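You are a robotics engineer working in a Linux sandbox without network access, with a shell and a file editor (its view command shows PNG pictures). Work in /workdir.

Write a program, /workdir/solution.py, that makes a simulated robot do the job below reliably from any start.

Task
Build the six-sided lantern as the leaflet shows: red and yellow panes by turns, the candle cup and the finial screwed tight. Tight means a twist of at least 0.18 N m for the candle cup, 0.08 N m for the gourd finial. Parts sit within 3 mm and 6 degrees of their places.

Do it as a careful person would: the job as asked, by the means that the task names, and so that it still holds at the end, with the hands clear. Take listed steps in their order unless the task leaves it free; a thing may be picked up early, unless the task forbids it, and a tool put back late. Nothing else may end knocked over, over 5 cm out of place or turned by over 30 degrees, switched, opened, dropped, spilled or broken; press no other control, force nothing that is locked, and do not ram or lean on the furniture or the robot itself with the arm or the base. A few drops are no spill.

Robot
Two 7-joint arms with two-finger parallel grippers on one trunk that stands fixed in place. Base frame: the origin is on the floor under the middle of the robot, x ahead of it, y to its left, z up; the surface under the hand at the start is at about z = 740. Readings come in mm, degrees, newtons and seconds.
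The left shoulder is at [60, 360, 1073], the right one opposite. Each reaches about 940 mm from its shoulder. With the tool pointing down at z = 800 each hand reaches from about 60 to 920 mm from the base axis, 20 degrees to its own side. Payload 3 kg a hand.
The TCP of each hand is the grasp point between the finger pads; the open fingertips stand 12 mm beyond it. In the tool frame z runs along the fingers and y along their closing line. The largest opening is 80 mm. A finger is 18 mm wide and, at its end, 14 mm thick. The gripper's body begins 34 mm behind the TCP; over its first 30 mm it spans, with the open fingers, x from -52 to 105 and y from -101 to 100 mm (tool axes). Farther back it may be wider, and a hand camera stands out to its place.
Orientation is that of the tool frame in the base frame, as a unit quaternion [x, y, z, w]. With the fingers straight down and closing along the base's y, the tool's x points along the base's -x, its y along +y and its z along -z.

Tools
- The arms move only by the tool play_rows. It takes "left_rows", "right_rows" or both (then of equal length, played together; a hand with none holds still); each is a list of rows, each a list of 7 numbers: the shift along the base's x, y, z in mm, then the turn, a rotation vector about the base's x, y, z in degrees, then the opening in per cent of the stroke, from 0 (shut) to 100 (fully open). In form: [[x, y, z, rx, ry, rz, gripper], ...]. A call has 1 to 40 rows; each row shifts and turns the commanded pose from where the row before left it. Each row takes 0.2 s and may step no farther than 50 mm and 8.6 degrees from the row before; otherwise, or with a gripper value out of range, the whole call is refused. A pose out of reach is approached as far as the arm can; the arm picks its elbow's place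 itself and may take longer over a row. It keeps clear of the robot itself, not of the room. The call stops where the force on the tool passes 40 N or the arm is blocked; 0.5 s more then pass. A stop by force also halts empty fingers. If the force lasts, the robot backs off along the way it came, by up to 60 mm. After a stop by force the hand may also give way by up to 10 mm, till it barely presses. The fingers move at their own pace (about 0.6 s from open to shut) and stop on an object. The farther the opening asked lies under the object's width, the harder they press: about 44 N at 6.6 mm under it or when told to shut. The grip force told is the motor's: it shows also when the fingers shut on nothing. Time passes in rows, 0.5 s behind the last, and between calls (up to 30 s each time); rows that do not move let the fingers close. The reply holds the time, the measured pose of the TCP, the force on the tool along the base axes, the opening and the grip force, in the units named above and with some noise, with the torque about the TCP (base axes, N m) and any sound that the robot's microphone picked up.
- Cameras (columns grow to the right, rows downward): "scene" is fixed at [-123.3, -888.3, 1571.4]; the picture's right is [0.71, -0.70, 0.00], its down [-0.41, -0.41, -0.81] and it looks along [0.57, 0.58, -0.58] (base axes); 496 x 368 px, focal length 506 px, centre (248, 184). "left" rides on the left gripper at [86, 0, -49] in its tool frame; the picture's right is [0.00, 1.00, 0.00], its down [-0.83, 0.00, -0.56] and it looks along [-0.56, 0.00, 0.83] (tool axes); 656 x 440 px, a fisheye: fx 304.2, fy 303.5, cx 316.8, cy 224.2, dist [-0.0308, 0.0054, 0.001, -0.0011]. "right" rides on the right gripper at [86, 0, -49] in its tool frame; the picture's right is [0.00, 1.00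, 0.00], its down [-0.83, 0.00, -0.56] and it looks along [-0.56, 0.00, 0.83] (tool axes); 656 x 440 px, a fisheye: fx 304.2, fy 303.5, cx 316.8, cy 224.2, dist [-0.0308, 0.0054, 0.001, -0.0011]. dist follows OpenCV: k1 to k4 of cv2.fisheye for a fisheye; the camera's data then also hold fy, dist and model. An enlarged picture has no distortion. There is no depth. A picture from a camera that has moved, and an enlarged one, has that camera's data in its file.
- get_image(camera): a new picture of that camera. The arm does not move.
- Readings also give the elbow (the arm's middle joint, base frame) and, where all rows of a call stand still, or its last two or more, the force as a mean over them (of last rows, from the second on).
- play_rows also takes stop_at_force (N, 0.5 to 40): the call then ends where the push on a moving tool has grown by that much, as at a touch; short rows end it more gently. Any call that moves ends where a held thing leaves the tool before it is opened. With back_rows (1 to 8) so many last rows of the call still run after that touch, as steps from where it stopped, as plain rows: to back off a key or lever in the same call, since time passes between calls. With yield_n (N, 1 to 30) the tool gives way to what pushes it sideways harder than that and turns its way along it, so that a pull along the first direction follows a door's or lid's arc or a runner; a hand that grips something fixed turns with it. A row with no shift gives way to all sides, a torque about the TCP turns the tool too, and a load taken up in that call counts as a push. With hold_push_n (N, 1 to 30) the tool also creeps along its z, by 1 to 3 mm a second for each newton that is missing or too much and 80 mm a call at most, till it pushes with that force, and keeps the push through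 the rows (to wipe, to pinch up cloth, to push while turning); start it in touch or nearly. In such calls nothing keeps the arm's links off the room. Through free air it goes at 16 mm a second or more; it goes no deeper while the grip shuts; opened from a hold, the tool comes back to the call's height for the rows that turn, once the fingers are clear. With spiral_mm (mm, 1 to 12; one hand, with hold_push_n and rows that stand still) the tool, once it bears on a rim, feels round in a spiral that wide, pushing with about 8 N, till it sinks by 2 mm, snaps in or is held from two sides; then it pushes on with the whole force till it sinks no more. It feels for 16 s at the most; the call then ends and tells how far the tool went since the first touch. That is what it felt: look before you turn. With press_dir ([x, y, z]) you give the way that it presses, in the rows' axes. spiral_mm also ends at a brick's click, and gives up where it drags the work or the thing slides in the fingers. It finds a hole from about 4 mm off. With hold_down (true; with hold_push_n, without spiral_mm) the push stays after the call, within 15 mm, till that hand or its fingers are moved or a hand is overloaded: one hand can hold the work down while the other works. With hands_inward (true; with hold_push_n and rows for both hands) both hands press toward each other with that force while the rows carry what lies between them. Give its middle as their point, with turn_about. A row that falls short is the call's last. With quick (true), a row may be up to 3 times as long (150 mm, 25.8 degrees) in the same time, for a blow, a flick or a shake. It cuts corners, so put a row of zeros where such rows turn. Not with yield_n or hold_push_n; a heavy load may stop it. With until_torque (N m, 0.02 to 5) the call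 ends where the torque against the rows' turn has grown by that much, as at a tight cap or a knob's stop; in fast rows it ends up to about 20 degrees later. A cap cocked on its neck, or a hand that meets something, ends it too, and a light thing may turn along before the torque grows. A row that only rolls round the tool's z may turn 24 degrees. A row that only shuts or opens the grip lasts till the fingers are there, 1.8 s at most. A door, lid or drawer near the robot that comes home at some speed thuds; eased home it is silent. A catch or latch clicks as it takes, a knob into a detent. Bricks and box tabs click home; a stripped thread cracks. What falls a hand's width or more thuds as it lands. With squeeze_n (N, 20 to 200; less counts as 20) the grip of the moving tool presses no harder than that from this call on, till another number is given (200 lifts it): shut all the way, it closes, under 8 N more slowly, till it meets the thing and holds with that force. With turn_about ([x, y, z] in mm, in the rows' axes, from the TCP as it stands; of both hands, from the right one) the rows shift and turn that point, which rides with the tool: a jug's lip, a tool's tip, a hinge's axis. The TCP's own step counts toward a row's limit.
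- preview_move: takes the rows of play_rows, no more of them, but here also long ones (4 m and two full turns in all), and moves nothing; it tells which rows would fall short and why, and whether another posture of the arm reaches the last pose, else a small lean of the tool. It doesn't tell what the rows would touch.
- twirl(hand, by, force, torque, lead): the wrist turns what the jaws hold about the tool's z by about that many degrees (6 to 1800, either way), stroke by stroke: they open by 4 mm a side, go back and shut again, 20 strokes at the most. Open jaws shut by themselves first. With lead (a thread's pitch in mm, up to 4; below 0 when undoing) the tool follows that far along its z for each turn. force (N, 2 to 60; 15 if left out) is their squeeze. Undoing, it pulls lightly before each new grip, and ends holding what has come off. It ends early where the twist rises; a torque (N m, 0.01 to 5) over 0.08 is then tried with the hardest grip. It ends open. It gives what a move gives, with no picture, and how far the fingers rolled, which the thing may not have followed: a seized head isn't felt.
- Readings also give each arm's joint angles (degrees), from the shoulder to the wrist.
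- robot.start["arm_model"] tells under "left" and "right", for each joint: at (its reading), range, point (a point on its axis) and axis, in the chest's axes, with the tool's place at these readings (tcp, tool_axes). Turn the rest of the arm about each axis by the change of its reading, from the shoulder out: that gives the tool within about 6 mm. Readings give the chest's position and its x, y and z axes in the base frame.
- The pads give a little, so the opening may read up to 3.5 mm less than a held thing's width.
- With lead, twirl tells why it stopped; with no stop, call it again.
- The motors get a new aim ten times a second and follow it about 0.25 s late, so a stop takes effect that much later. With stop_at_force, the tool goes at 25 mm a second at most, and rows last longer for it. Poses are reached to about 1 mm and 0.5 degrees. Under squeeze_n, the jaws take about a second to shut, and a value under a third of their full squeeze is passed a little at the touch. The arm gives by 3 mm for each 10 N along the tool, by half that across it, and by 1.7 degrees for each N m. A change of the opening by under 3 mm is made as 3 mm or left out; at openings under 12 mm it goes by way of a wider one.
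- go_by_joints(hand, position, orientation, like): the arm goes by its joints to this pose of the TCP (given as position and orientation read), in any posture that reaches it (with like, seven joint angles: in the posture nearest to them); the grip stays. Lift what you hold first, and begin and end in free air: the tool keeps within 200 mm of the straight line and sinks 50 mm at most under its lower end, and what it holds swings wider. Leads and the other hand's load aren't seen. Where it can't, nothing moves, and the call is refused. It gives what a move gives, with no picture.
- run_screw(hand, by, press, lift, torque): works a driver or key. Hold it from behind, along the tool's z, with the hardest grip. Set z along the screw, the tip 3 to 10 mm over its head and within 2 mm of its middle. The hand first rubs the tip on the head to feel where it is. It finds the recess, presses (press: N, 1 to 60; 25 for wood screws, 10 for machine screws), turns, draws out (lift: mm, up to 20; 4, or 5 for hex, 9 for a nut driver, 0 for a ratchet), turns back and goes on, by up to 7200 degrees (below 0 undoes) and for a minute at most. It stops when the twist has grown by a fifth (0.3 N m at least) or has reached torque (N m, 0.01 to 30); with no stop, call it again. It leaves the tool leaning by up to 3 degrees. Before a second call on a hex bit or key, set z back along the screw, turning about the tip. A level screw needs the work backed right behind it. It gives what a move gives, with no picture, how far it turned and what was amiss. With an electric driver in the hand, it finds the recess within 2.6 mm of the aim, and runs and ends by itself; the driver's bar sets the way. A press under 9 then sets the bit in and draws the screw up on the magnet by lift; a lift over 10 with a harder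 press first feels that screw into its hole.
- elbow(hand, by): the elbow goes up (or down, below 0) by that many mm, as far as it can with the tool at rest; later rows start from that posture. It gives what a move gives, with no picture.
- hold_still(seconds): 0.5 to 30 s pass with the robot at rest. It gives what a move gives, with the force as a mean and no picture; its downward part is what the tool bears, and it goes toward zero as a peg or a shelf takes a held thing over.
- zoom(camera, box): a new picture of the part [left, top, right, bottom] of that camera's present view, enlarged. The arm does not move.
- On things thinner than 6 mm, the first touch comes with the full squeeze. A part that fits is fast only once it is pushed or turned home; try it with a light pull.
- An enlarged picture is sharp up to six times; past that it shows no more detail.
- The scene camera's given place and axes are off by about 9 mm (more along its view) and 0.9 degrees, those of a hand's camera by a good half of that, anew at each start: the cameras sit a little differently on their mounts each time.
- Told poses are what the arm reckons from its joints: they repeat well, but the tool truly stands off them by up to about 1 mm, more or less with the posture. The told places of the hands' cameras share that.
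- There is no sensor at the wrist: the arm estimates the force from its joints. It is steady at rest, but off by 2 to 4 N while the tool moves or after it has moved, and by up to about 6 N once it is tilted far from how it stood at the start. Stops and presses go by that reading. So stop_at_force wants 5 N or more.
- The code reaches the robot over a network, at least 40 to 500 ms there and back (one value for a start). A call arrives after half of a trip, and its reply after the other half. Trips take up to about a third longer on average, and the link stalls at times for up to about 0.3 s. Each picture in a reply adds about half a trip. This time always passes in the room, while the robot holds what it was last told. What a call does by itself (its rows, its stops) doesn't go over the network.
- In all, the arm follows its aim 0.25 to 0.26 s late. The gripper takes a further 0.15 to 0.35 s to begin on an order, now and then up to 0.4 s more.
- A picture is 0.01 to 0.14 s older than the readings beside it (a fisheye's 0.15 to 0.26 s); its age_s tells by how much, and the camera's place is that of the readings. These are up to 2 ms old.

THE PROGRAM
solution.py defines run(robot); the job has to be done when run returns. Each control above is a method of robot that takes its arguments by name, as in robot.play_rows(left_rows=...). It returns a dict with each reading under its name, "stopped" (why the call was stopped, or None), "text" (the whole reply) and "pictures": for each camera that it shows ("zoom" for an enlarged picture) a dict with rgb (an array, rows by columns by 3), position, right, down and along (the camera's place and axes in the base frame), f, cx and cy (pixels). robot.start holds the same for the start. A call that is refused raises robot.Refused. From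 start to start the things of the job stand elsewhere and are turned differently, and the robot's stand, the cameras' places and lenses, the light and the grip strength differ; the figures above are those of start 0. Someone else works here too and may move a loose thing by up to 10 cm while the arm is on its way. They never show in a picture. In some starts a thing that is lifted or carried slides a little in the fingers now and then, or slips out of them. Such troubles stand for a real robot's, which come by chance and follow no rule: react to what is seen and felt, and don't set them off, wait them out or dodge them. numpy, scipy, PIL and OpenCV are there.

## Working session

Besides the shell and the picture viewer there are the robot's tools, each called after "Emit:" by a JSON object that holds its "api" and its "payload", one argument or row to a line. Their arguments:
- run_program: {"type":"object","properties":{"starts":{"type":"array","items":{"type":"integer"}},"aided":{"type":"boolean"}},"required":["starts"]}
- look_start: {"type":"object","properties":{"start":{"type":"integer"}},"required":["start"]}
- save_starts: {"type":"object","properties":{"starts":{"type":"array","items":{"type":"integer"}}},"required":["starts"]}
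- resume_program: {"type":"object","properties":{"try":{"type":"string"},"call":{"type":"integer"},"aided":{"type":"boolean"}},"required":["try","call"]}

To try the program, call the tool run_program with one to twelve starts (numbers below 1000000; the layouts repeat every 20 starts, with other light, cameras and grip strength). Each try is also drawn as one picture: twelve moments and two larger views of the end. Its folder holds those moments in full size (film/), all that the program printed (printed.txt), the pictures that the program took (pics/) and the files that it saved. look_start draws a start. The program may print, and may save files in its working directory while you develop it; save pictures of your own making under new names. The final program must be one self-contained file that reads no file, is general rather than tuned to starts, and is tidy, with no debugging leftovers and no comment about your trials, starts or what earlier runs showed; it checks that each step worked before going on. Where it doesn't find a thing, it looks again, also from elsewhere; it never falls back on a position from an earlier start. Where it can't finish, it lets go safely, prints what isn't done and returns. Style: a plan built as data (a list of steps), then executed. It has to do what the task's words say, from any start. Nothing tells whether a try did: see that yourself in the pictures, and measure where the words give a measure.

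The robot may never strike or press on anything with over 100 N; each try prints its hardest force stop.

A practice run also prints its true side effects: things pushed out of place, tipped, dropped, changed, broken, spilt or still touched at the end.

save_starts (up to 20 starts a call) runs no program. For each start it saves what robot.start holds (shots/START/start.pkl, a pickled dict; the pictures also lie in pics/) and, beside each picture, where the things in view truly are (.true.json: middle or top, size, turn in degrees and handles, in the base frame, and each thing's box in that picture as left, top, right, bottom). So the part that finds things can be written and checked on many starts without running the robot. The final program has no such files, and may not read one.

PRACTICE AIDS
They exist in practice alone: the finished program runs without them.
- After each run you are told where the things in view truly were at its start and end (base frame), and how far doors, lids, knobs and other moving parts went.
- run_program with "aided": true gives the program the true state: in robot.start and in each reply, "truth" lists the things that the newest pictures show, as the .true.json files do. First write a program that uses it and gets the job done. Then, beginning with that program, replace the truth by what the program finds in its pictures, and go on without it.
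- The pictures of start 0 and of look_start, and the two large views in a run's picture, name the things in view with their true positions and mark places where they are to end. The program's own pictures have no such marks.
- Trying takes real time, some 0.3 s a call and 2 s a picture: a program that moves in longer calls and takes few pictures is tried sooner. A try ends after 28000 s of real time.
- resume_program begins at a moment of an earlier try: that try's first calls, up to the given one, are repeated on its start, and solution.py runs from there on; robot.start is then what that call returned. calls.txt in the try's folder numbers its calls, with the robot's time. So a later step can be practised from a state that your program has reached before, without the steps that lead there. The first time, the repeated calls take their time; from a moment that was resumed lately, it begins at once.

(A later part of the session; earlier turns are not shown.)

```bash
        steps = [step for step in self.steps(stations, 300, 60) if norm(step) > 0.01]
        try:
            return "every row is in reach" in self.call("preview_move", **self.rows(steps or [STILL]))["text"]
        except Trouble:
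            return False

    # Moving

    def play(self, steps, **options):
        """Plays steps of the commanded pose; returns why they were stopped, if they were."""
        for first in range(0, len(steps), 40):
            batch = steps[first:first + 40]
            stopped = self.call("play_rows", **self.rows(batch), **options)["stopped"]
            for step in batch:
                self.aim = nudged(self.aim, step)
            miss = difference(self.pose, self.aim)
            if stopped or "hold_push_n" in options or norm(miss[:3]) > 3 or norm(miss[3:]) > 2:
                self.aim = self.pose
            if self.held and (self.opening < 2.5 or "left the tool" in (stopped or "")):
                self.drop()
            if stopped:
                return stopped
        return None

    def drop(self):
        """Notes that the load has left the fingers."""
        thing = self.held
        thing.forget()
        raise Trouble(f"the {thing.kind.name} slipped out of the fingers")

    def go(self, *stations, step=32.0, **options):
        """Moves through free air, and checks that the hand arrived."""
        stopped = self.play(self.steps(stations, step, 8.0) + [STILL], **options)
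        miss = difference(self.pose, stations[-1])
        if stopped or norm(miss[:3]) > 4 or norm(miss[3:]) > 3:
            raise Trouble(f"the {self.side} hand did not arrive: {stopped or 'out of reach'}")

    def feel(self, goal, force, step=2.5):
        """Moves slowly towards a pose; returns whether something stopped the hand."""
        return self.play(self.steps([goal], step, 3.0), stop_at_force=force) is not None

    def route(self, goal):
        """The stations of the way up, across and down that passes lowest over what is in the way."""
        points, boxes = self.world.obstacles(), self.bulk()
        for level in max(self.aim[2, 3], goal[2, 3]) + np.arange(0, 400, 12.0):
            up, over = (placed(tool, [*tool[:2, 3], level]) for tool in (self.aim, goal))
            if all(headroom(tool, boxes) > 10 and clearance(points, tool, boxes) > 11
                   for tool in [over, up] + self.between(up, over, 12, 6)):
                return [tool for tool in (up, over) if abs(level - (goal if tool is over else self.aim)[2, 3]) > 1] + [goal]
        raise Trouble("there is no free way")

    def travel(self, goal):
        self.go(*self.route(goal))

    def rise(self, height, **options):
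        self.go(shift(z=height) @ self.aim, step=12, **options)

    def steer(self, goal, point=(0, 0, 0), tolerance=0.35):
        """Corrects the pose until a point of the tool frame stands right under or over its goal."""
        for _ in range(7):
            miss = difference(self.pose @ shift(*point), goal @ shift(*point))
            turned = norm(miss[3:]) > 0.7
            if norm(miss[:2]) < tolerance and abs(miss[2]) < 0.8 and not turned:
                return
            self.play([difference(self.pose, goal) if turned else np.r_[miss[:3], 0, 0, 0], STILL])

    def fingers(self, opening, **options):
        self.asked = opening
        self.play([STILL] * 2, **options)

    def park(self):
        self.travel(tool_pose((380, 520 * self.sign, 1120), 0))

    # Looking

    def look_at(self, point, distance, yaw, pitch=0.0):
        """Turns the camera on a point, as nearly from this side and distance as reach and room allow."""
        points, boxes = self.world.obstacles(), self.bulk()
        choices = itertools.product((0, 40, 90, 150), range(-160, 181, 20), {pitch, 0, -18})
        for extra, swing, lean in sorted(choices, key=lambda c: c[0] / 2 + abs(c[1]) + 2 * abs(c[2] - pitch)):
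            tool = viewpoint(point, distance + extra, yaw + swing, lean)
            if (self.slack(tool) > 12 and headroom(tool, boxes) > 75
                    and all(clearance(points, shift(z=z) @ tool, boxes) > 22 for z in (0, 60))):
                return self.travel(tool)
        raise Trouble("there is no place to look from")

    def view(self, picture, with_load=True):
        """The view of a picture; its own axes tell the tool's turn more finely than the readings do."""
        axes = Rotation.from_matrix(np.c_[picture["right"], picture["down"], picture["along"]] @ LENS[:3, :3].T)
        tool = self.pose
        tool[:3, :3] = axes.as_matrix()
        return View(picture, tool, self.mount, finger_shapes(self.opening) + self.load() * with_load, self.felt)

    def wide_view(self):
        view = self.view(self.call("get_image", camera=self.side)["pictures"][self.side])
        self.felt = view.felt = view.felt_chroma()
        return view

    def close_view(self, points, margin=10.0, with_load=True):
        """An enlarged view that holds these points."""
        pixels = self.fisheye.project(apply(inverse(self.pose @ self.mount), points))
        low = np.clip(pixels.min(0) - margin, (40, 0), self.fisheye.size - 100)
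        high = np.clip(pixels.max(0) + margin, low + 50, self.fisheye.size - (40, 0))
        reply = self.call("zoom", camera=self.side, box=[int(edge) for edge in (*low, *high)])
        return self.view(reply["pictures"]["zoom"], with_load)


def viewpoint(point, distance, yaw, pitch=0.0):
    """The tool pose whose camera looks straight at the point from that far."""
    return shift(*point) @ placed(tool_pose((0, 0, 0), yaw, pitch) @ LENS, 0) @ shift(z=-distance) @ inverse(LENS)
E
cat > src/g_lookout.py <<'E'


# ------------------------------------------------------------------ looking

SURVEY = [(720, -400), (700, -60), (450, 140), (450, -170), (450, -480)]


class Lookout:
    """Keeps the picture of the world true with the camera of the arm in use."""

    def __init__(self, robot):
        readings = dict(robot.start)
        self.world = World()
        self.arms = [Arm(robot, side, readings, self.world) for side in ("right", "left")]
        self.arm = self.arms[0]

    def use(self, arm):
        """Changes to an arm, with the other one out of its way."""
        if arm is not self.arm:
            self.arm.park()
            self.arm = arm
        if not arm.calibrated:
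            self.calibrate()

    def overview(self, offset=0.0):
        """Wide views of the whole table."""
        views = []
        for x, y in SURVEY:
            tool = tool_pose((x - offset, y + offset, 1090), 0, 15)
            while self.arm.slack(tool) < 10:
                tool = shift(*unit((self.arm.shoulder - origin(tool)) * [1, 1, 0]) * 20) @ tool
            self.arm.travel(tool)
            views.append(self.arm.wide_view())
        return views

    def survey(self):
        """Finds everything on the table: the large things first, and the small ones with the calibrated camera."""
        world, arm = self.world, self.arm
        self.arms[1].park()
        views = self.overview(RANDOM.uniform(0, 40) if world.table.any() else 0.0)
        self.find_large_things(views)
        self.calibrate()
        for view in views:
            view.camera = view.tool @ arm.mount
        self.find_large_things(views)
        arm.wide_view()
        panes = sorted(world.all(*PANES), key=lambda pane: redness(pane, views, world))
        for pane, kind in zip(panes, [YELLOW] * 3 + [RED] * 3):
            pane.kind = kind
        for thing in world.all(PAN, CUP, FINIAL, CANDLE):
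            if thing.pose is None and not self.seek(thing, views, thorough=False):
                self.search(thing)
        world.map_clutter(views)

    def find_large_things(self, views):
        world = self.world
        world.things = [Thing(kind) for kind in (BASE, ROOF, HOLDER, PAN, CUP, FINIAL, CANDLE)]
        world.things += [Thing(RED, slot @ HOLDER_LEAN, world.the(HOLDER)) for slot in HOLDER_SLOTS]
        world.map_table(views)
        world.things += [Thing(LEAFLET, pose) for pose in find_leaflets(views, world)]
        if not self.seek(world.the(HOLDER), views):
            raise Trouble("the holder is not in sight")
        things, fits = world.all(BASE, ROOF), []
        for spot in likely_spots(BASE, views, world, (20,), 3):
            nearest = sorted(views, key=lambda view: norm(view.pixels(spot) - view.centre))[:2]
            fits.append([recognise(thing, spot, nearest, world) for thing in things])
        pairs = [(first[0], second[1]) for first, second in itertools.permutations(fits, 2)]
        pair = max(pairs, key=lambda pair: pair[0].support + pair[1].support, default=None)
        if pair is None or min(fit.support for fit in pair) < 0.2:
            raise Trouble("the base or the roof is not in sight")
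        for thing, fit in zip(things, pair):
            thing.put(fit.pose)

    def calibrate(self):
        """Finds how the camera sits on the hand by looking at the base from three sides."""
        arm, base = self.arm, self.world.the(BASE)
        for _ in range(2):
            if base.pose is None:
                self.search(base)
            pose, views = base.pose, []
            for twist, pitch in ((120, 0), (30, 22), (-60, 0)):
                arm.look_at(base.middle, 210, arm.middle_yaw(base.middle) + twist * arm.sign, pitch)
                views.append(arm.close_view(base.hull, 22))
                if pitch:
                    arm.wide_view()

            def place(state):
                return [inverse(view.camera @ nudged(np.eye(4), state[6:])) @ nudged(pose, state[:6]) for view in views]

            fits = [fit_state(self.world.assembly(base), views, place, [5, 5, 0, 0, 0, 2, 4, 4, 6, 0.7, 0.7, 0.7],
                              searches=4) for _ in range(3)]
            fit = max(fits, key=lambda fit: fit.support)
            if fit.support > 0.5:
                arm.mount, arm.calibrated = arm.mount @ nudged(np.eye(4), fit.state[6:]), True
                return base.put(nudged(pose, fit.state[:6]))
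            base.forget()
        raise Trouble(f"the {arm.side} camera could not be calibrated")

    def seek(self, thing, views, thorough=True):
        """Tries the spots where wide views suggest a missing thing; returns whether it was found."""
        world, kind = self.world, thing.kind
        if kind is HOLDER:
            fit = find_holder(views, world)
            return fit.support > 0.4 and self.found(thing, fit.pose)
        heights = (20,) if kind in (BASE, ROOF) else (4, 14, 28, 44) + (65, 90, 120, 150) * thorough
        for spot in likely_spots(kind, views, world, heights, 3 if thorough else 5):
            self.examine(spot, [other for other in world.things if other.pose is None and other.host is None
                                and other.kind.tints == kind.tints], thorough)
            if thing.pose is not None:
                return True
        return False

    def examine(self, spot, missing, thorough):
        """Looks closely at a spot, from two sides if thorough, and notes which of the missing things is there."""
        arm, views = self.arm, []
        radius = max(thing.kind.radius for thing in missing)
        yaw = np.clip(arm.twist(arm.pose), *(arm.middle_yaw(spot) + np.array([-100, 100])))
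        for side in (0, -90 * np.sign(yaw - arm.middle_yaw(spot)))[:1 + thorough]:
            arm.look_at(spot, 200 + radius / 2, yaw + side, 8)
            views.append(arm.close_view(around(spot, radius * 1.15 + 12)))
        fits = [(recognise(thing, spot, views, self.world), thing) for thing in missing]
        if thorough and max(fit.support for fit, _ in fits) < 0.8:
            fits += [(recognise(thing, spot, views, self.world, True), thing) for thing in missing if thing.kind is not BASE]
        fit, thing = max(fits, key=lambda pair: pair[0].support)
        if fit.support > (0.35 if thorough else 0.55):
            self.found(thing, fit.pose)

    @staticmethod
    def found(thing, pose):
        """Notes a thing's pose; of those that look alike it takes the one nearest to how the thing last stood."""
        if thing.kind is BASE and thing.last_pose is not None:
            pose = min((pose @ turn(z=spin) for spin in range(0, 360, 60)),
                       key=lambda frame: norm(difference(frame, thing.last_pose)[3:]))
        thing.put(pose)
        return True

    def search(self, thing):
        """Looks for a thing around the place where it last was, and then all over the table."""
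        arm = self.arm
        thing.forget()
        if thing.last_pose is not None:
            point, views = np.r_[apply(thing.last_pose, thing.kind.middle)[:2], TABLE + 20], []
            yaws = arm.middle_yaw(point) + np.array([-110, 0, 110])
            for yaw in sorted(yaws, reverse=bool(arm.twist(arm.pose) > yaws[1])):
                arm.look_at(point, 300, yaw, 5)
                views.append(arm.wide_view())
            if self.seek(thing, views):
                return
        if not self.seek(thing, self.overview(RANDOM.uniform(0, 40))):
            raise Trouble(f"the {thing.kind.name} is nowhere to be seen")

    def check(self, thing):
        """Looks from here whether a thing is still at its place, and corrects that; else it is searched for."""
        view = self.arm.close_view(thing.hull, 22)
        pose, host, seat = thing.pose, thing.host, thing.seat
        thing.forget()
        for doubt in (2.0, 7.0):
            fit = refit(thing, pose, [view], self.world, doubt)
            if fit.support > 0.45:
                return thing.put(fit.pose, host, seat)
        self.search(thing)

    def measure_grip(self):
        """Finds how the held part sits in the fingers, where it may have slid or swung."""
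        arm, part = self.arm, self.arm.held
        view, shape = arm.close_view(part.hull, 25, with_load=False), part.kind.shape.moved(part.local)
        fit = fit_pose(shape, [view], view.tool, (1.2, 0.4, 1.2, 0.7, 1.5, 0.7), axes=view.tool)
        if fit.support < 0.7:
            wide = [fit_pose(shape, [view], view.tool, (5, 0.5, 6, 1, 10, 1), axes=view.tool, searches=3) for _ in range(3)]
            fit = max([fit] + wide, key=lambda other: other.support + 0.05 * (other is fit))
        if fit.support < 0.3:
            raise Trouble(f"the {part.kind.name} sits in the fingers otherwise than it was taken")
        part.local = inverse(view.tool) @ fit.pose @ part.local

    def confirm(self, part, raised=0.0):
        """Checks from a good side that a part stands at its seat, or as far over it as a loose thread leaves it."""
        arm, seat = self.arm, part.seat
        yaw = arm.twist(arm.pose)
        if part.kind in PANES:
            yaw = min((bearing(-origin(part.pose) + origin(part.host.pose)) + side for side in (-50, 50)),
                      key=lambda side: abs(wrap(side - arm.middle_yaw(part.middle))))
        arm.look_at(part.middle, 150 + part.kind.radius / 2, yaw)
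        views = [arm.close_view(np.vstack([part.hull, part.host.hull]), 12)]
        host = part.host
        fit = refit(host, host.pose, views, self.world, 1.5)
        if fit.support > 0.45:
            host.put(fit.pose, host.host, host.seat)
        goal = shift(z=raised) @ host.pose @ seat.frame
        fit = refit(part, goal, views, self.world, 1.0, anyhow=True)
        miss = norm(origin(fit.pose) - origin(goal))
        if fit.support < 0.35 or miss > 2.5 or misalignment(part.kind, fit.pose, goal) > 5:
            part.forget()
            raise Trouble(f"the {part.kind.name} is not at its seat")
E
cat > src/h_builder.py <<'E'


# ------------------------------------------------------------------ building

@dataclass
class Grasp:
    """A way for an arm to take a part: the tool in the part's frame, and the pose that the fingers give the part."""
    arm: Arm
    frame: np.ndarray
    pose: np.ndarray
    width: float
    opening: float
    merit: float

    @property
    def tool(self):
        return self.pose @ self.frame


def holds(kind, pose):
    """All the tool poses, in a part's frame, that take it from above, each with its width and its awkwardness."""
    if kind in PANES:
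        closings = [(spin, kind.width, kind.grip) for spin in (0, 180)]
        closings += [(spin, 50.0, height) for spin in (90, 270) for height in (kind.flank, 85, 60, 30)]
    else:
        level = bearing(pose[2, :3]) if tilt(pose) > 3 else 0.0
        closings = [(level + spin, kind.width, kind.grip) for spin in range(0, 360, 15)]
    for (spin, width, height), skew in itertools.product(closings, range(-180, 180, 15)):
        frame = tool_pose((0, 0, kind.flank if skew and height == kind.grip else height), spin, skew)
        tool = pose @ frame
        if tool[2, 2] < -0.65 and (abs(tool[2, 1]) < 0.3 or kind in PANES):
            yield frame, width, abs(skew) / 3 + 30 * abs(tool[2, 1]) + (kind.grip - height) / 4


def hover(tool, top):
    """The pose on the way to a grasp from which the part is looked at once more."""
    back = tool @ shift(z=-20)
    return shift(z=max(top + 32, TABLE + 95, back[2, 3]) - back[2, 3]) @ back


class Builder(Lookout):
    """Takes the parts, seats them and screws them tight."""

    # Planning

    def grasps(self, part):
        """The grasps for which there is reach and room, best first."""
        kind, pivots = part.kind, (0, 3, 6, 9) if part.host is self.world.the(HOLDER) else (0,)
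        others, own = self.world.obstacles(part), apply(part.pose, part.kind.dots)
        others = others[np.linalg.norm(others - part.middle, axis=1) < 400]
        found = []
        for pivot in pivots:
            pose = part.pose @ turn(x=pivot)
            for frame, width, awkward in holds(kind, pose):
                if part.host is self.world.the(HOLDER) and awkward > 12:
                    continue
                for spare, lift in itertools.product((24 + 3 * pivot, 10), (0, 3, 6, 9)):
                    boxes, tool = hand_boxes(min(width + spare, 79.5)), pose @ frame
                    lift = max(lift, 0.7 - headroom(tool, boxes[:6]))
                    tool = shift(z=lift) @ tool
                    way = [tool, tool @ shift(z=-20), shift(z=40) @ tool @ shift(z=-20)]
                    room = min(clearance(others, pose, boxes) for pose in way)
                    if headroom(tool, boxes[6:]) > 2 and room > 2 and clearance(own, tool, boxes) > 2.5:
                        merit = min(room, 14) - awkward - 2 * pivot / 3 - 5 * (spare == 10)
                        found += [Grasp(arm, inverse(pose) @ tool, pose, width, min(width + spare, 79.5),
                                        merit + min(arm.slack(tool), 60) / 6 + 6 * (arm is self.arm))
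                                  for arm in self.arms if arm.slack(tool) > 0]
                        break
        return sorted(found, key=lambda grasp: -grasp.merit)

    def seating(self, arm, part, frame, width, seat):
        """The best pose in the host's frame that an arm can give a part held in this way, or None."""
        host, boxes = self.world.the(seat.host), hand_boxes(width + 8)
        points = self.world.obstacles(part)
        points = points[np.linalg.norm(points - apply(host.pose, origin(seat.frame)), axis=1) < 400]
        rated = []
        for spin in np.arange(0, 360, seat.kind.symmetry or 15):
            local = shift(z=seat.thread) @ seat.frame @ turn(z=spin)
            tool = host.pose @ local @ frame
            slack = min(arm.slack(tool), arm.slack(shift(z=40) @ tool))
            if slack > 0 and tool[2, 2] < -0.45 and headroom(tool, boxes) > 3:
                room = min(clearance(points, shift(z=z) @ tool, boxes) for z in (0, 25, 60))
                turning = abs(arm.twist(tool) - arm.twist(arm.pose)) if part.host is arm else 0
                if room > 0.5:
                    rated.append((min(room, 14) + min(slack, 60) / 5 - turning / 40, local))
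        return max(rated, key=lambda pair: pair[0], default=(0, None))[1]

    def holder_seats(self, pane):
        holder = self.world.the(HOLDER)
        taken = [origin(other.local) for other in self.world.riders(holder) if other is not pane]
        return [Seat(pane.kind, HOLDER, slot, TONGUE) for slot in HOLDER_SLOTS
                if all(norm(origin(slot) - point) > 20 for point in taken)]

    def plan_grasp(self, part, seat):
        """A grasp that leads to the seat or else to the holder; failing that, any grasp."""
        grasps = self.grasps(part)
        stopovers = self.holder_seats(part) if part.kind in PANES and part.host is None else []
        top = part.hull[:, 2].max()
        for seats in ([seat], stopovers):
            for grasp, goal in itertools.product(grasps, seats):
                local = self.seating(grasp.arm, part, grasp.frame, grasp.width, goal)
                if local is not None and not (goal is seat and part.kind in PANES and grasp.width > 10):
                    tool, above = self.world.the(goal.host).pose @ local @ grasp.frame, hover(grasp.tool, top)
                    if grasp.arm.reaches(above, grasp.tool, above, shift(z=40) @ tool, tool):
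                        return grasp
        for grasp in grasps:
            if grasp.arm.reaches(hover(grasp.tool, top), grasp.tool):
                return grasp
        raise Trouble(f"there is no way to take the {part.kind.name}")

    # Taking and leaving

    def take(self, part, seat):
        """Looks at a part once more from over it, grips it and lifts it."""
        for _ in range(5):
            if part.pose is None:
                self.search(part)
            grasp = self.plan_grasp(part, seat)
            self.use(grasp.arm)
            arm, before = self.arm, part.pose
            arm.fingers(grasp.opening)
            arm.travel(hover(grasp.tool, part.hull[:, 2].max()))
            above = arm.pose
            self.check(part.host or part)
            if norm(difference(above, arm.pose)) < 3 and norm(difference(before, part.pose)) < 7:
                break
        else:
            raise Trouble(f"the {part.kind.name} does not stay in its place")
        tool = part.pose @ inverse(before) @ grasp.tool
        try:
            self.grip(tool, grasp.width)
        except Trouble:
            part.forget()
            raise
        part.put(arm.pose @ inverse(grasp.frame), arm)
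        way = part.pose[:3, 2] if tilt(part.pose) < 12 else UP
        arm.go(shift(*way * 22) @ arm.aim, step=8, stop_at_force=25)
        self.measure_grip()

    def grip(self, tool, width):
        """Feels down to a pose and shuts the fingers on something of that width."""
        arm = self.arm
        if arm.feel(tool @ shift(z=-20), 10, 5) or arm.feel(tool @ shift(z=-3), 8, 4):
            raise Trouble("the fingers met something on their way down")
        arm.steer(tool @ shift(z=-3), tolerance=0.6)
        if arm.feel(shift(*(origin(tool) - origin(arm.pose))) @ arm.aim, 7, 1.5):
            arm.play([np.r_[0, 0, 1.5, 0, 0, 0], STILL])
        arm.fingers(0, squeeze_n=40)
        if not width - 4.5 < arm.opening < width + 3:
            raise Trouble(f"the fingers shut to {arm.opening:.0f} mm instead of {width:.0f} mm")

    def let_go(self, pose, host=None, seat=None):
        """Opens the fingers, notes where that leaves the part, and draws the hand back."""
        arm = self.arm
        arm.held.put(pose, host, seat)
        arm.fingers(arm.opening + 10)
        arm.go(arm.aim @ shift(z=-12), shift(z=18) @ arm.aim @ shift(z=-12), step=12)

    def insert(self, seat):
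        """Brings the held part to a seat and feels it home; returns False if this grip cannot do that."""
        arm, part, host = self.arm, self.arm.held, self.world.the(seat.host)
        for attempt in range(4):
            local = self.line_up(seat)
            if local is None:
                return False
            tip, entry = origin(part.local), seat.depth - seat.thread

            def over(height):
                return shift(z=height) @ host.pose @ local @ inverse(part.local)

            def height():
                return (inverse(host.pose) @ part.pose)[2, 3] - local[2, 3]

            arm.go(over(entry + 13), over(entry + 5), step=12)
            for level in (3.5, 1.8):
                arm.steer(over(entry + level), tip)
            touched = arm.feel(shift(z=-height() - 5) @ arm.aim, 7, 2)
            if touched and height() > entry - 2.5 and attempt:
                arm.play([STILL] * 3, hold_push_n=8, spiral_mm=3, press_dir=[0, 0, -1])
            if touched and 1 < height() < entry - 2.5 and not seat.thread:
                arm.feel(shift(z=-height() - 9) @ arm.aim, 20, 1.5)
            self.measure_grip()
            if touched and abs(height()) < 1.6:
                self.let_go(host.pose @ local, host, seat)
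                return True
            arm.rise(max(entry + 13 - height(), 3))
        raise Trouble(f"the {part.kind.name} does not go into its seat")

    def line_up(self, seat):
        """Carries the held part near its seat and measures both; returns its goal in the host's frame, or None."""
        arm, part, host = self.arm, self.arm.held, self.world.the(seat.host)
        for _ in range(3):
            if host.pose is None:
                self.search(host)
            local = self.seating(arm, part, inverse(part.local), arm.opening, seat)
            if local is None:
                return None
            before = host.pose @ local @ inverse(part.local)
            tool = shift(z=seat.depth - seat.thread + 13) @ before
            ways = [(host.pose @ seat.frame)[:3, 1]] if part.kind in PANES else [tool[:3, 1], -tool[:3, 1]]
            points, boxes = self.world.obstacles(), arm.bulk()
            waits = [shift(*way * seat.aside * share + UP * lift) @ tool
                     for lift in (0, 30, 60, 120) for share in (1, 0.5) for way in ways] + [tool]
            arm.travel(next(wait for wait in waits
                            if wait is tool or (arm.slack(wait) > 5 and clearance(points, wait, boxes) > 11)))
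            waiting = arm.pose
            self.check(host)
            self.measure_grip()
            after = host.pose @ local @ inverse(part.local)
            if norm(difference(waiting, arm.pose)) < 3 and norm(difference(before, after)) < 8:
                return local
        raise Trouble(f"the {host.kind.name} does not stay in its place")

    def set_down(self):
        """Leaves the held part where it can be taken anew: a pane in the holder, else on free felt."""
        arm, part = self.arm, self.arm.held
        for seat in self.holder_seats(part) if part.kind in PANES else []:
            if self.insert(seat):
                return part.put(part.host.pose @ seat.frame @ HOLDER_LEAN, part.host)
        tool = self.plan_resting(part)
        arm.travel(shift(z=18) @ tool)
        arm.feel(shift(z=-4) @ tool, 6)
        self.let_go(part.pose)
        part.forget()

    def plan_resting(self, part):
        """A tool pose that lays the held part on free felt, upright if it can right itself from there."""
        arm, kind, boxes, points = self.arm, part.kind, hand_boxes(self.arm.opening + 10), self.world.obstacles()
        level = aligning(arm.pose[:3, 2], -UP) @ arm.pose
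        ways = []
        for pitch in range(-46, 47, 4):
            tool = tool_pose((0, 0, 0), 0, pitch)
            tool = resting(kind, tool @ part.local) @ inverse(part.local)
            lean, fall = tilt(tool @ part.local), max(0.5 - headroom(tool, boxes[:6]), 0)
            if headroom(shift(z=fall) @ tool, boxes[6:]) > 2:
                ways.append((lean if lean <= kind.lean else 110 + abs(lean - 90), shift(z=fall) @ tool))
        tool = min(ways, key=lambda pair: pair[0])[1]

        def merit(pair):
            spot, room = pair
            reach = [min(other.slack(tool_pose(spot, other.middle_yaw(spot))), 80) for other in self.arms]
            return min(room, 130) + sum(reach) / 3 - norm(spot - part.middle) / 10

        for spot, _ in sorted(self.world.free_spots(kind.radius), key=merit, reverse=True)[:40]:
            for twist in (0, 45, -45, 90, -90):
                goal = shift(*spot[:2]) @ turn(z=arm.middle_yaw(spot) + twist) @ tool
                goal = shift(*(spot - apply(goal @ part.local, kind.middle))[:2]) @ goal
                if (arm.slack(goal) > 20 and min(clearance(points, shift(z=z) @ goal, boxes) for z in (0, 40)) > 10
                        and arm.reaches(shift(z=60) @ goal, goal)):
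                    return goal
        raise Trouble(f"there is no room to set the {kind.name} down")

    # The steps of the plan

    def mount(self, seat):
        """Puts a part at its seat, by way of the table or the holder where it has to be taken otherwise."""
        for _ in range(4):
            loose = [part for part in self.world.all(seat.kind) if part.seat is None]
            goal = apply(self.world.the(BASE).last_pose, origin(seat.frame))
            part = min(loose, key=lambda part: -1 if part.host is None else norm(part.middle - goal))
            self.take(part, seat)
            if not (part.kind in PANES and self.arm.opening > 10) and self.insert(seat):
                return self.confirm(part, seat.thread)
            self.set_down()
        raise Trouble(f"the {seat.kind.name} cannot be brought to its seat")

    def sweep(self, arm, part):
        """The widest range of yaws through which an arm can turn a seated part, as its first and last yaw."""
        points, boxes = self.world.obstacles(part), hand_boxes(part.kind.width + 10)
        point = apply(part.host.pose @ part.seat.frame, (0, 0, part.kind.grip + 1))
        yaws = arm.middle_yaw(point) + np.arange(-120, 121, 10)
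        free = [arm.slack(tool_pose(point, yaw)) > 0 and clearance(points, tool_pose(point, yaw), boxes[6:]) > 6
                for yaw in yaws]
        runs = [[yaw for yaw, _ in run] for good, run in itertools.groupby(zip(yaws, free), lambda pair: pair[1]) if good]
        run = max(runs, key=len, default=[0])
        return run[-1], run[0]

    def screw(self, seat):
        """Turns a part down its thread stroke by stroke, and tightens it until it holds the twist twice."""
        part = self.world.seated(seat)
        self.use(max(self.arms, key=lambda arm: np.subtract(*self.sweep(arm, part)) + 60 * (arm is self.arm)))
        arm, host, width = self.arm, part.host, part.kind.width
        first, last = self.sweep(arm, part)
        if first - last < 30:
            raise Trouble(f"there is no room to turn the {part.kind.name}")

        def grip_pose():
            return tool_pose(apply(part.pose, (0, 0, part.kind.grip)), first)

        arm.fingers(width + 12)
        arm.travel(shift(z=40) @ grip_pose())
        self.check(host)
        self.grip(grip_pose(), width)
        left, held = part.local[2, 3] - seat.frame[2, 3], 0
        for _ in range(int(3500 / (first - last)) + 4):
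            speed = 2.0 if held else 3.0 if left < 1.8 else 6.0
            start = arm.twist(arm.pose)
            stopped = arm.play([np.r_[0, 0, 0, 0, 0, -speed]] * int((first - last) / speed),
                               hold_push_n=13 if held else 8, until_torque=seat.twist * (1 if held else 0.75))
            turned = start - arm.twist(arm.pose)
            left = max(left - turned / 360 * PITCH, 0)
            part.local = shift(z=left) @ seat.frame
            held = held + 1 if stopped and "torque" in stopped else 0
            centre = origin(arm.pose)
            arm.fingers(width + 9)
            if held > 1 and turned < 30:
                arm.rise(35)
                return self.confirm(part)
            arm.play([np.r_[0, 0, 0, 0, 0, (first - arm.twist(arm.aim)) / 12]] * 12 + [STILL])
            arm.steer(grip_pose(), tolerance=0.5)
            arm.fingers(0, squeeze_n=40)
        raise Trouble(f"the {part.kind.name} does not get tight")

    def slot_slack(self, pose):
        """How well the arm that is best at the holder reaches all the slots of a base at this pose."""
        panes = [apply(pane.pose, (0, 0, RED.grip)) for pane in self.world.all(*PANES)]
        slots = [apply(pose @ turn(z=spin), (0, SLOT_RADIUS + 25, 150)) for spin in range(0, 360, 60)]
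        return max(min(arm.slack(tool_pose(point, arm.middle_yaw(point))) + 30 * (index >= 6)
                       for index, point in enumerate(slots + panes)) for arm in self.arms)

    def bring_near(self):
        """Lifts the base by its cup to where one arm reaches both it and the panes, unless it stands so already."""
        world, base, cup = self.world, self.world.the(BASE), self.world.the(CUP)
        if base.pose is None:
            self.search(base)
        if self.slot_slack(base.pose) > 5:
            return
        arm, start = self.arm, origin(base.pose)

        def merit(pair):
            spot, room = pair
            own = arm.slack(tool_pose(spot + 200 * UP, arm.middle_yaw(spot)))
            return min(self.slot_slack(shift(*spot)), own, 40) * 3 + min(room, 125) - norm(spot - start) / 10

        spots = world.free_spots(76, base, *world.riders(base))
        if not spots:
            raise Trouble("there is no better place for the base")
        spot = max(spots, key=merit)[0]
        yaw = np.mean(self.sweep(arm, cup))
        arm.fingers(CUP.width + 16)
        arm.travel(tool_pose(apply(cup.pose, (0, 0, CUP.grip + 40)), yaw))
        self.check(base)
        self.grip(tool_pose(apply(cup.pose, (0, 0, CUP.grip)), yaw), CUP.width)
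        base.put(base.pose, arm)
        goal = shift(*(spot - origin(base.pose))) @ arm.aim
        arm.travel(shift(z=14) @ goal)
        arm.feel(shift(z=-5) @ goal, 9)
        self.let_go(shift(*origin(base.pose)[:2], TABLE) @ turn(z=bearing(base.pose[:3, 0])))
        self.check(base)

    def recover(self):
        """Frees the hand after a trouble: what it holds is set down, and it rises."""
        arm = self.arm
        if arm.held:
            self.set_down()
        else:
            arm.fingers(min(arm.opening + 10, 79.5))
            arm.feel(shift(z=max(TABLE + 110 - arm.aim[2, 3], 25)) @ arm.aim, 20, 5)

    def withdraw(self):
        self.arm.park()
E
cat > src/i_plan.py <<'E'


# ------------------------------------------------------------------ the plan

PAN_SEAT = Seat(PAN, BASE, shift(z=DECK), depth=14)
CUP_SEAT = Seat(CUP, BASE, shift(z=DECK + 2), depth=12, thread=5.8, twist=0.27)
CANDLE_SEAT = Seat(CANDLE, BASE, shift(z=DECK + 20), depth=16)
PANE_SEATS = [Seat(PANES[slot % 2], BASE, turn(z=60 * slot) @ shift(0, SLOT_RADIUS, DECK - TONGUE), TONGUE, aside=30)
              for slot in range(6)]
ROOF_SEAT = Seat(ROOF, BASE, shift(z=128), depth=9, aside=150)
FINIAL_SEAT = Seat(FINIAL, ROOF, shift(z=52), depth=12, thread=6, twist=0.17)

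PLAN = [
    ("find the parts", Builder.survey),
    ("lay the drip pan over the stud", Builder.mount, PAN_SEAT),
    ("set the candle cup on the stud", Builder.mount, CUP_SEAT),
    ("screw the candle cup tight", Builder.screw, CUP_SEAT),
    ("bring the base within reach of the panes", Builder.bring_near),
    ("stand the candle in the cup", Builder.mount, CANDLE_SEAT),
    *[(f"stand red pane {count} in its slot", Builder.mount, seat) for count, seat in enumerate(PANE_SEATS[0::2], 1)],
    *[(f"stand yellow pane {count} in its slot", Builder.mount, seat) for count, seat in enumerate(PANE_SEATS[1::2], 1)],
    ("set the roof on the panes", Builder.mount, ROOF_SEAT),
    ("set the finial on the roof", Builder.mount, FINIAL_SEAT),
    ("screw the finial tight", Builder.screw, FINIAL_SEAT),
    ("take the hands away", Builder.withdraw),
]
ATTEMPTS = 6


def carry_out(builder, name, action, *arguments):
    """Does one step, anew after each trouble; returns whether it is done."""
    for _ in range(ATTEMPTS):
        try:
            action(builder, *arguments)
            return True
        except Trouble as trouble:
            print(f"{name}: {trouble}")
        try:
            builder.recover()
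        except Trouble as trouble:
            print(f"{name}: {trouble}")
    return False


def run(robot):
    builder = Builder(robot)
    for index, step in enumerate(PLAN):
        if not carry_out(builder, *step):
            carry_out(builder, *PLAN[-1])
            print("Not done: " + "; ".join(name for name, *_ in PLAN[index:-1]))
            return
    print("The lantern is built.")
E
```

```text
(no output)
```

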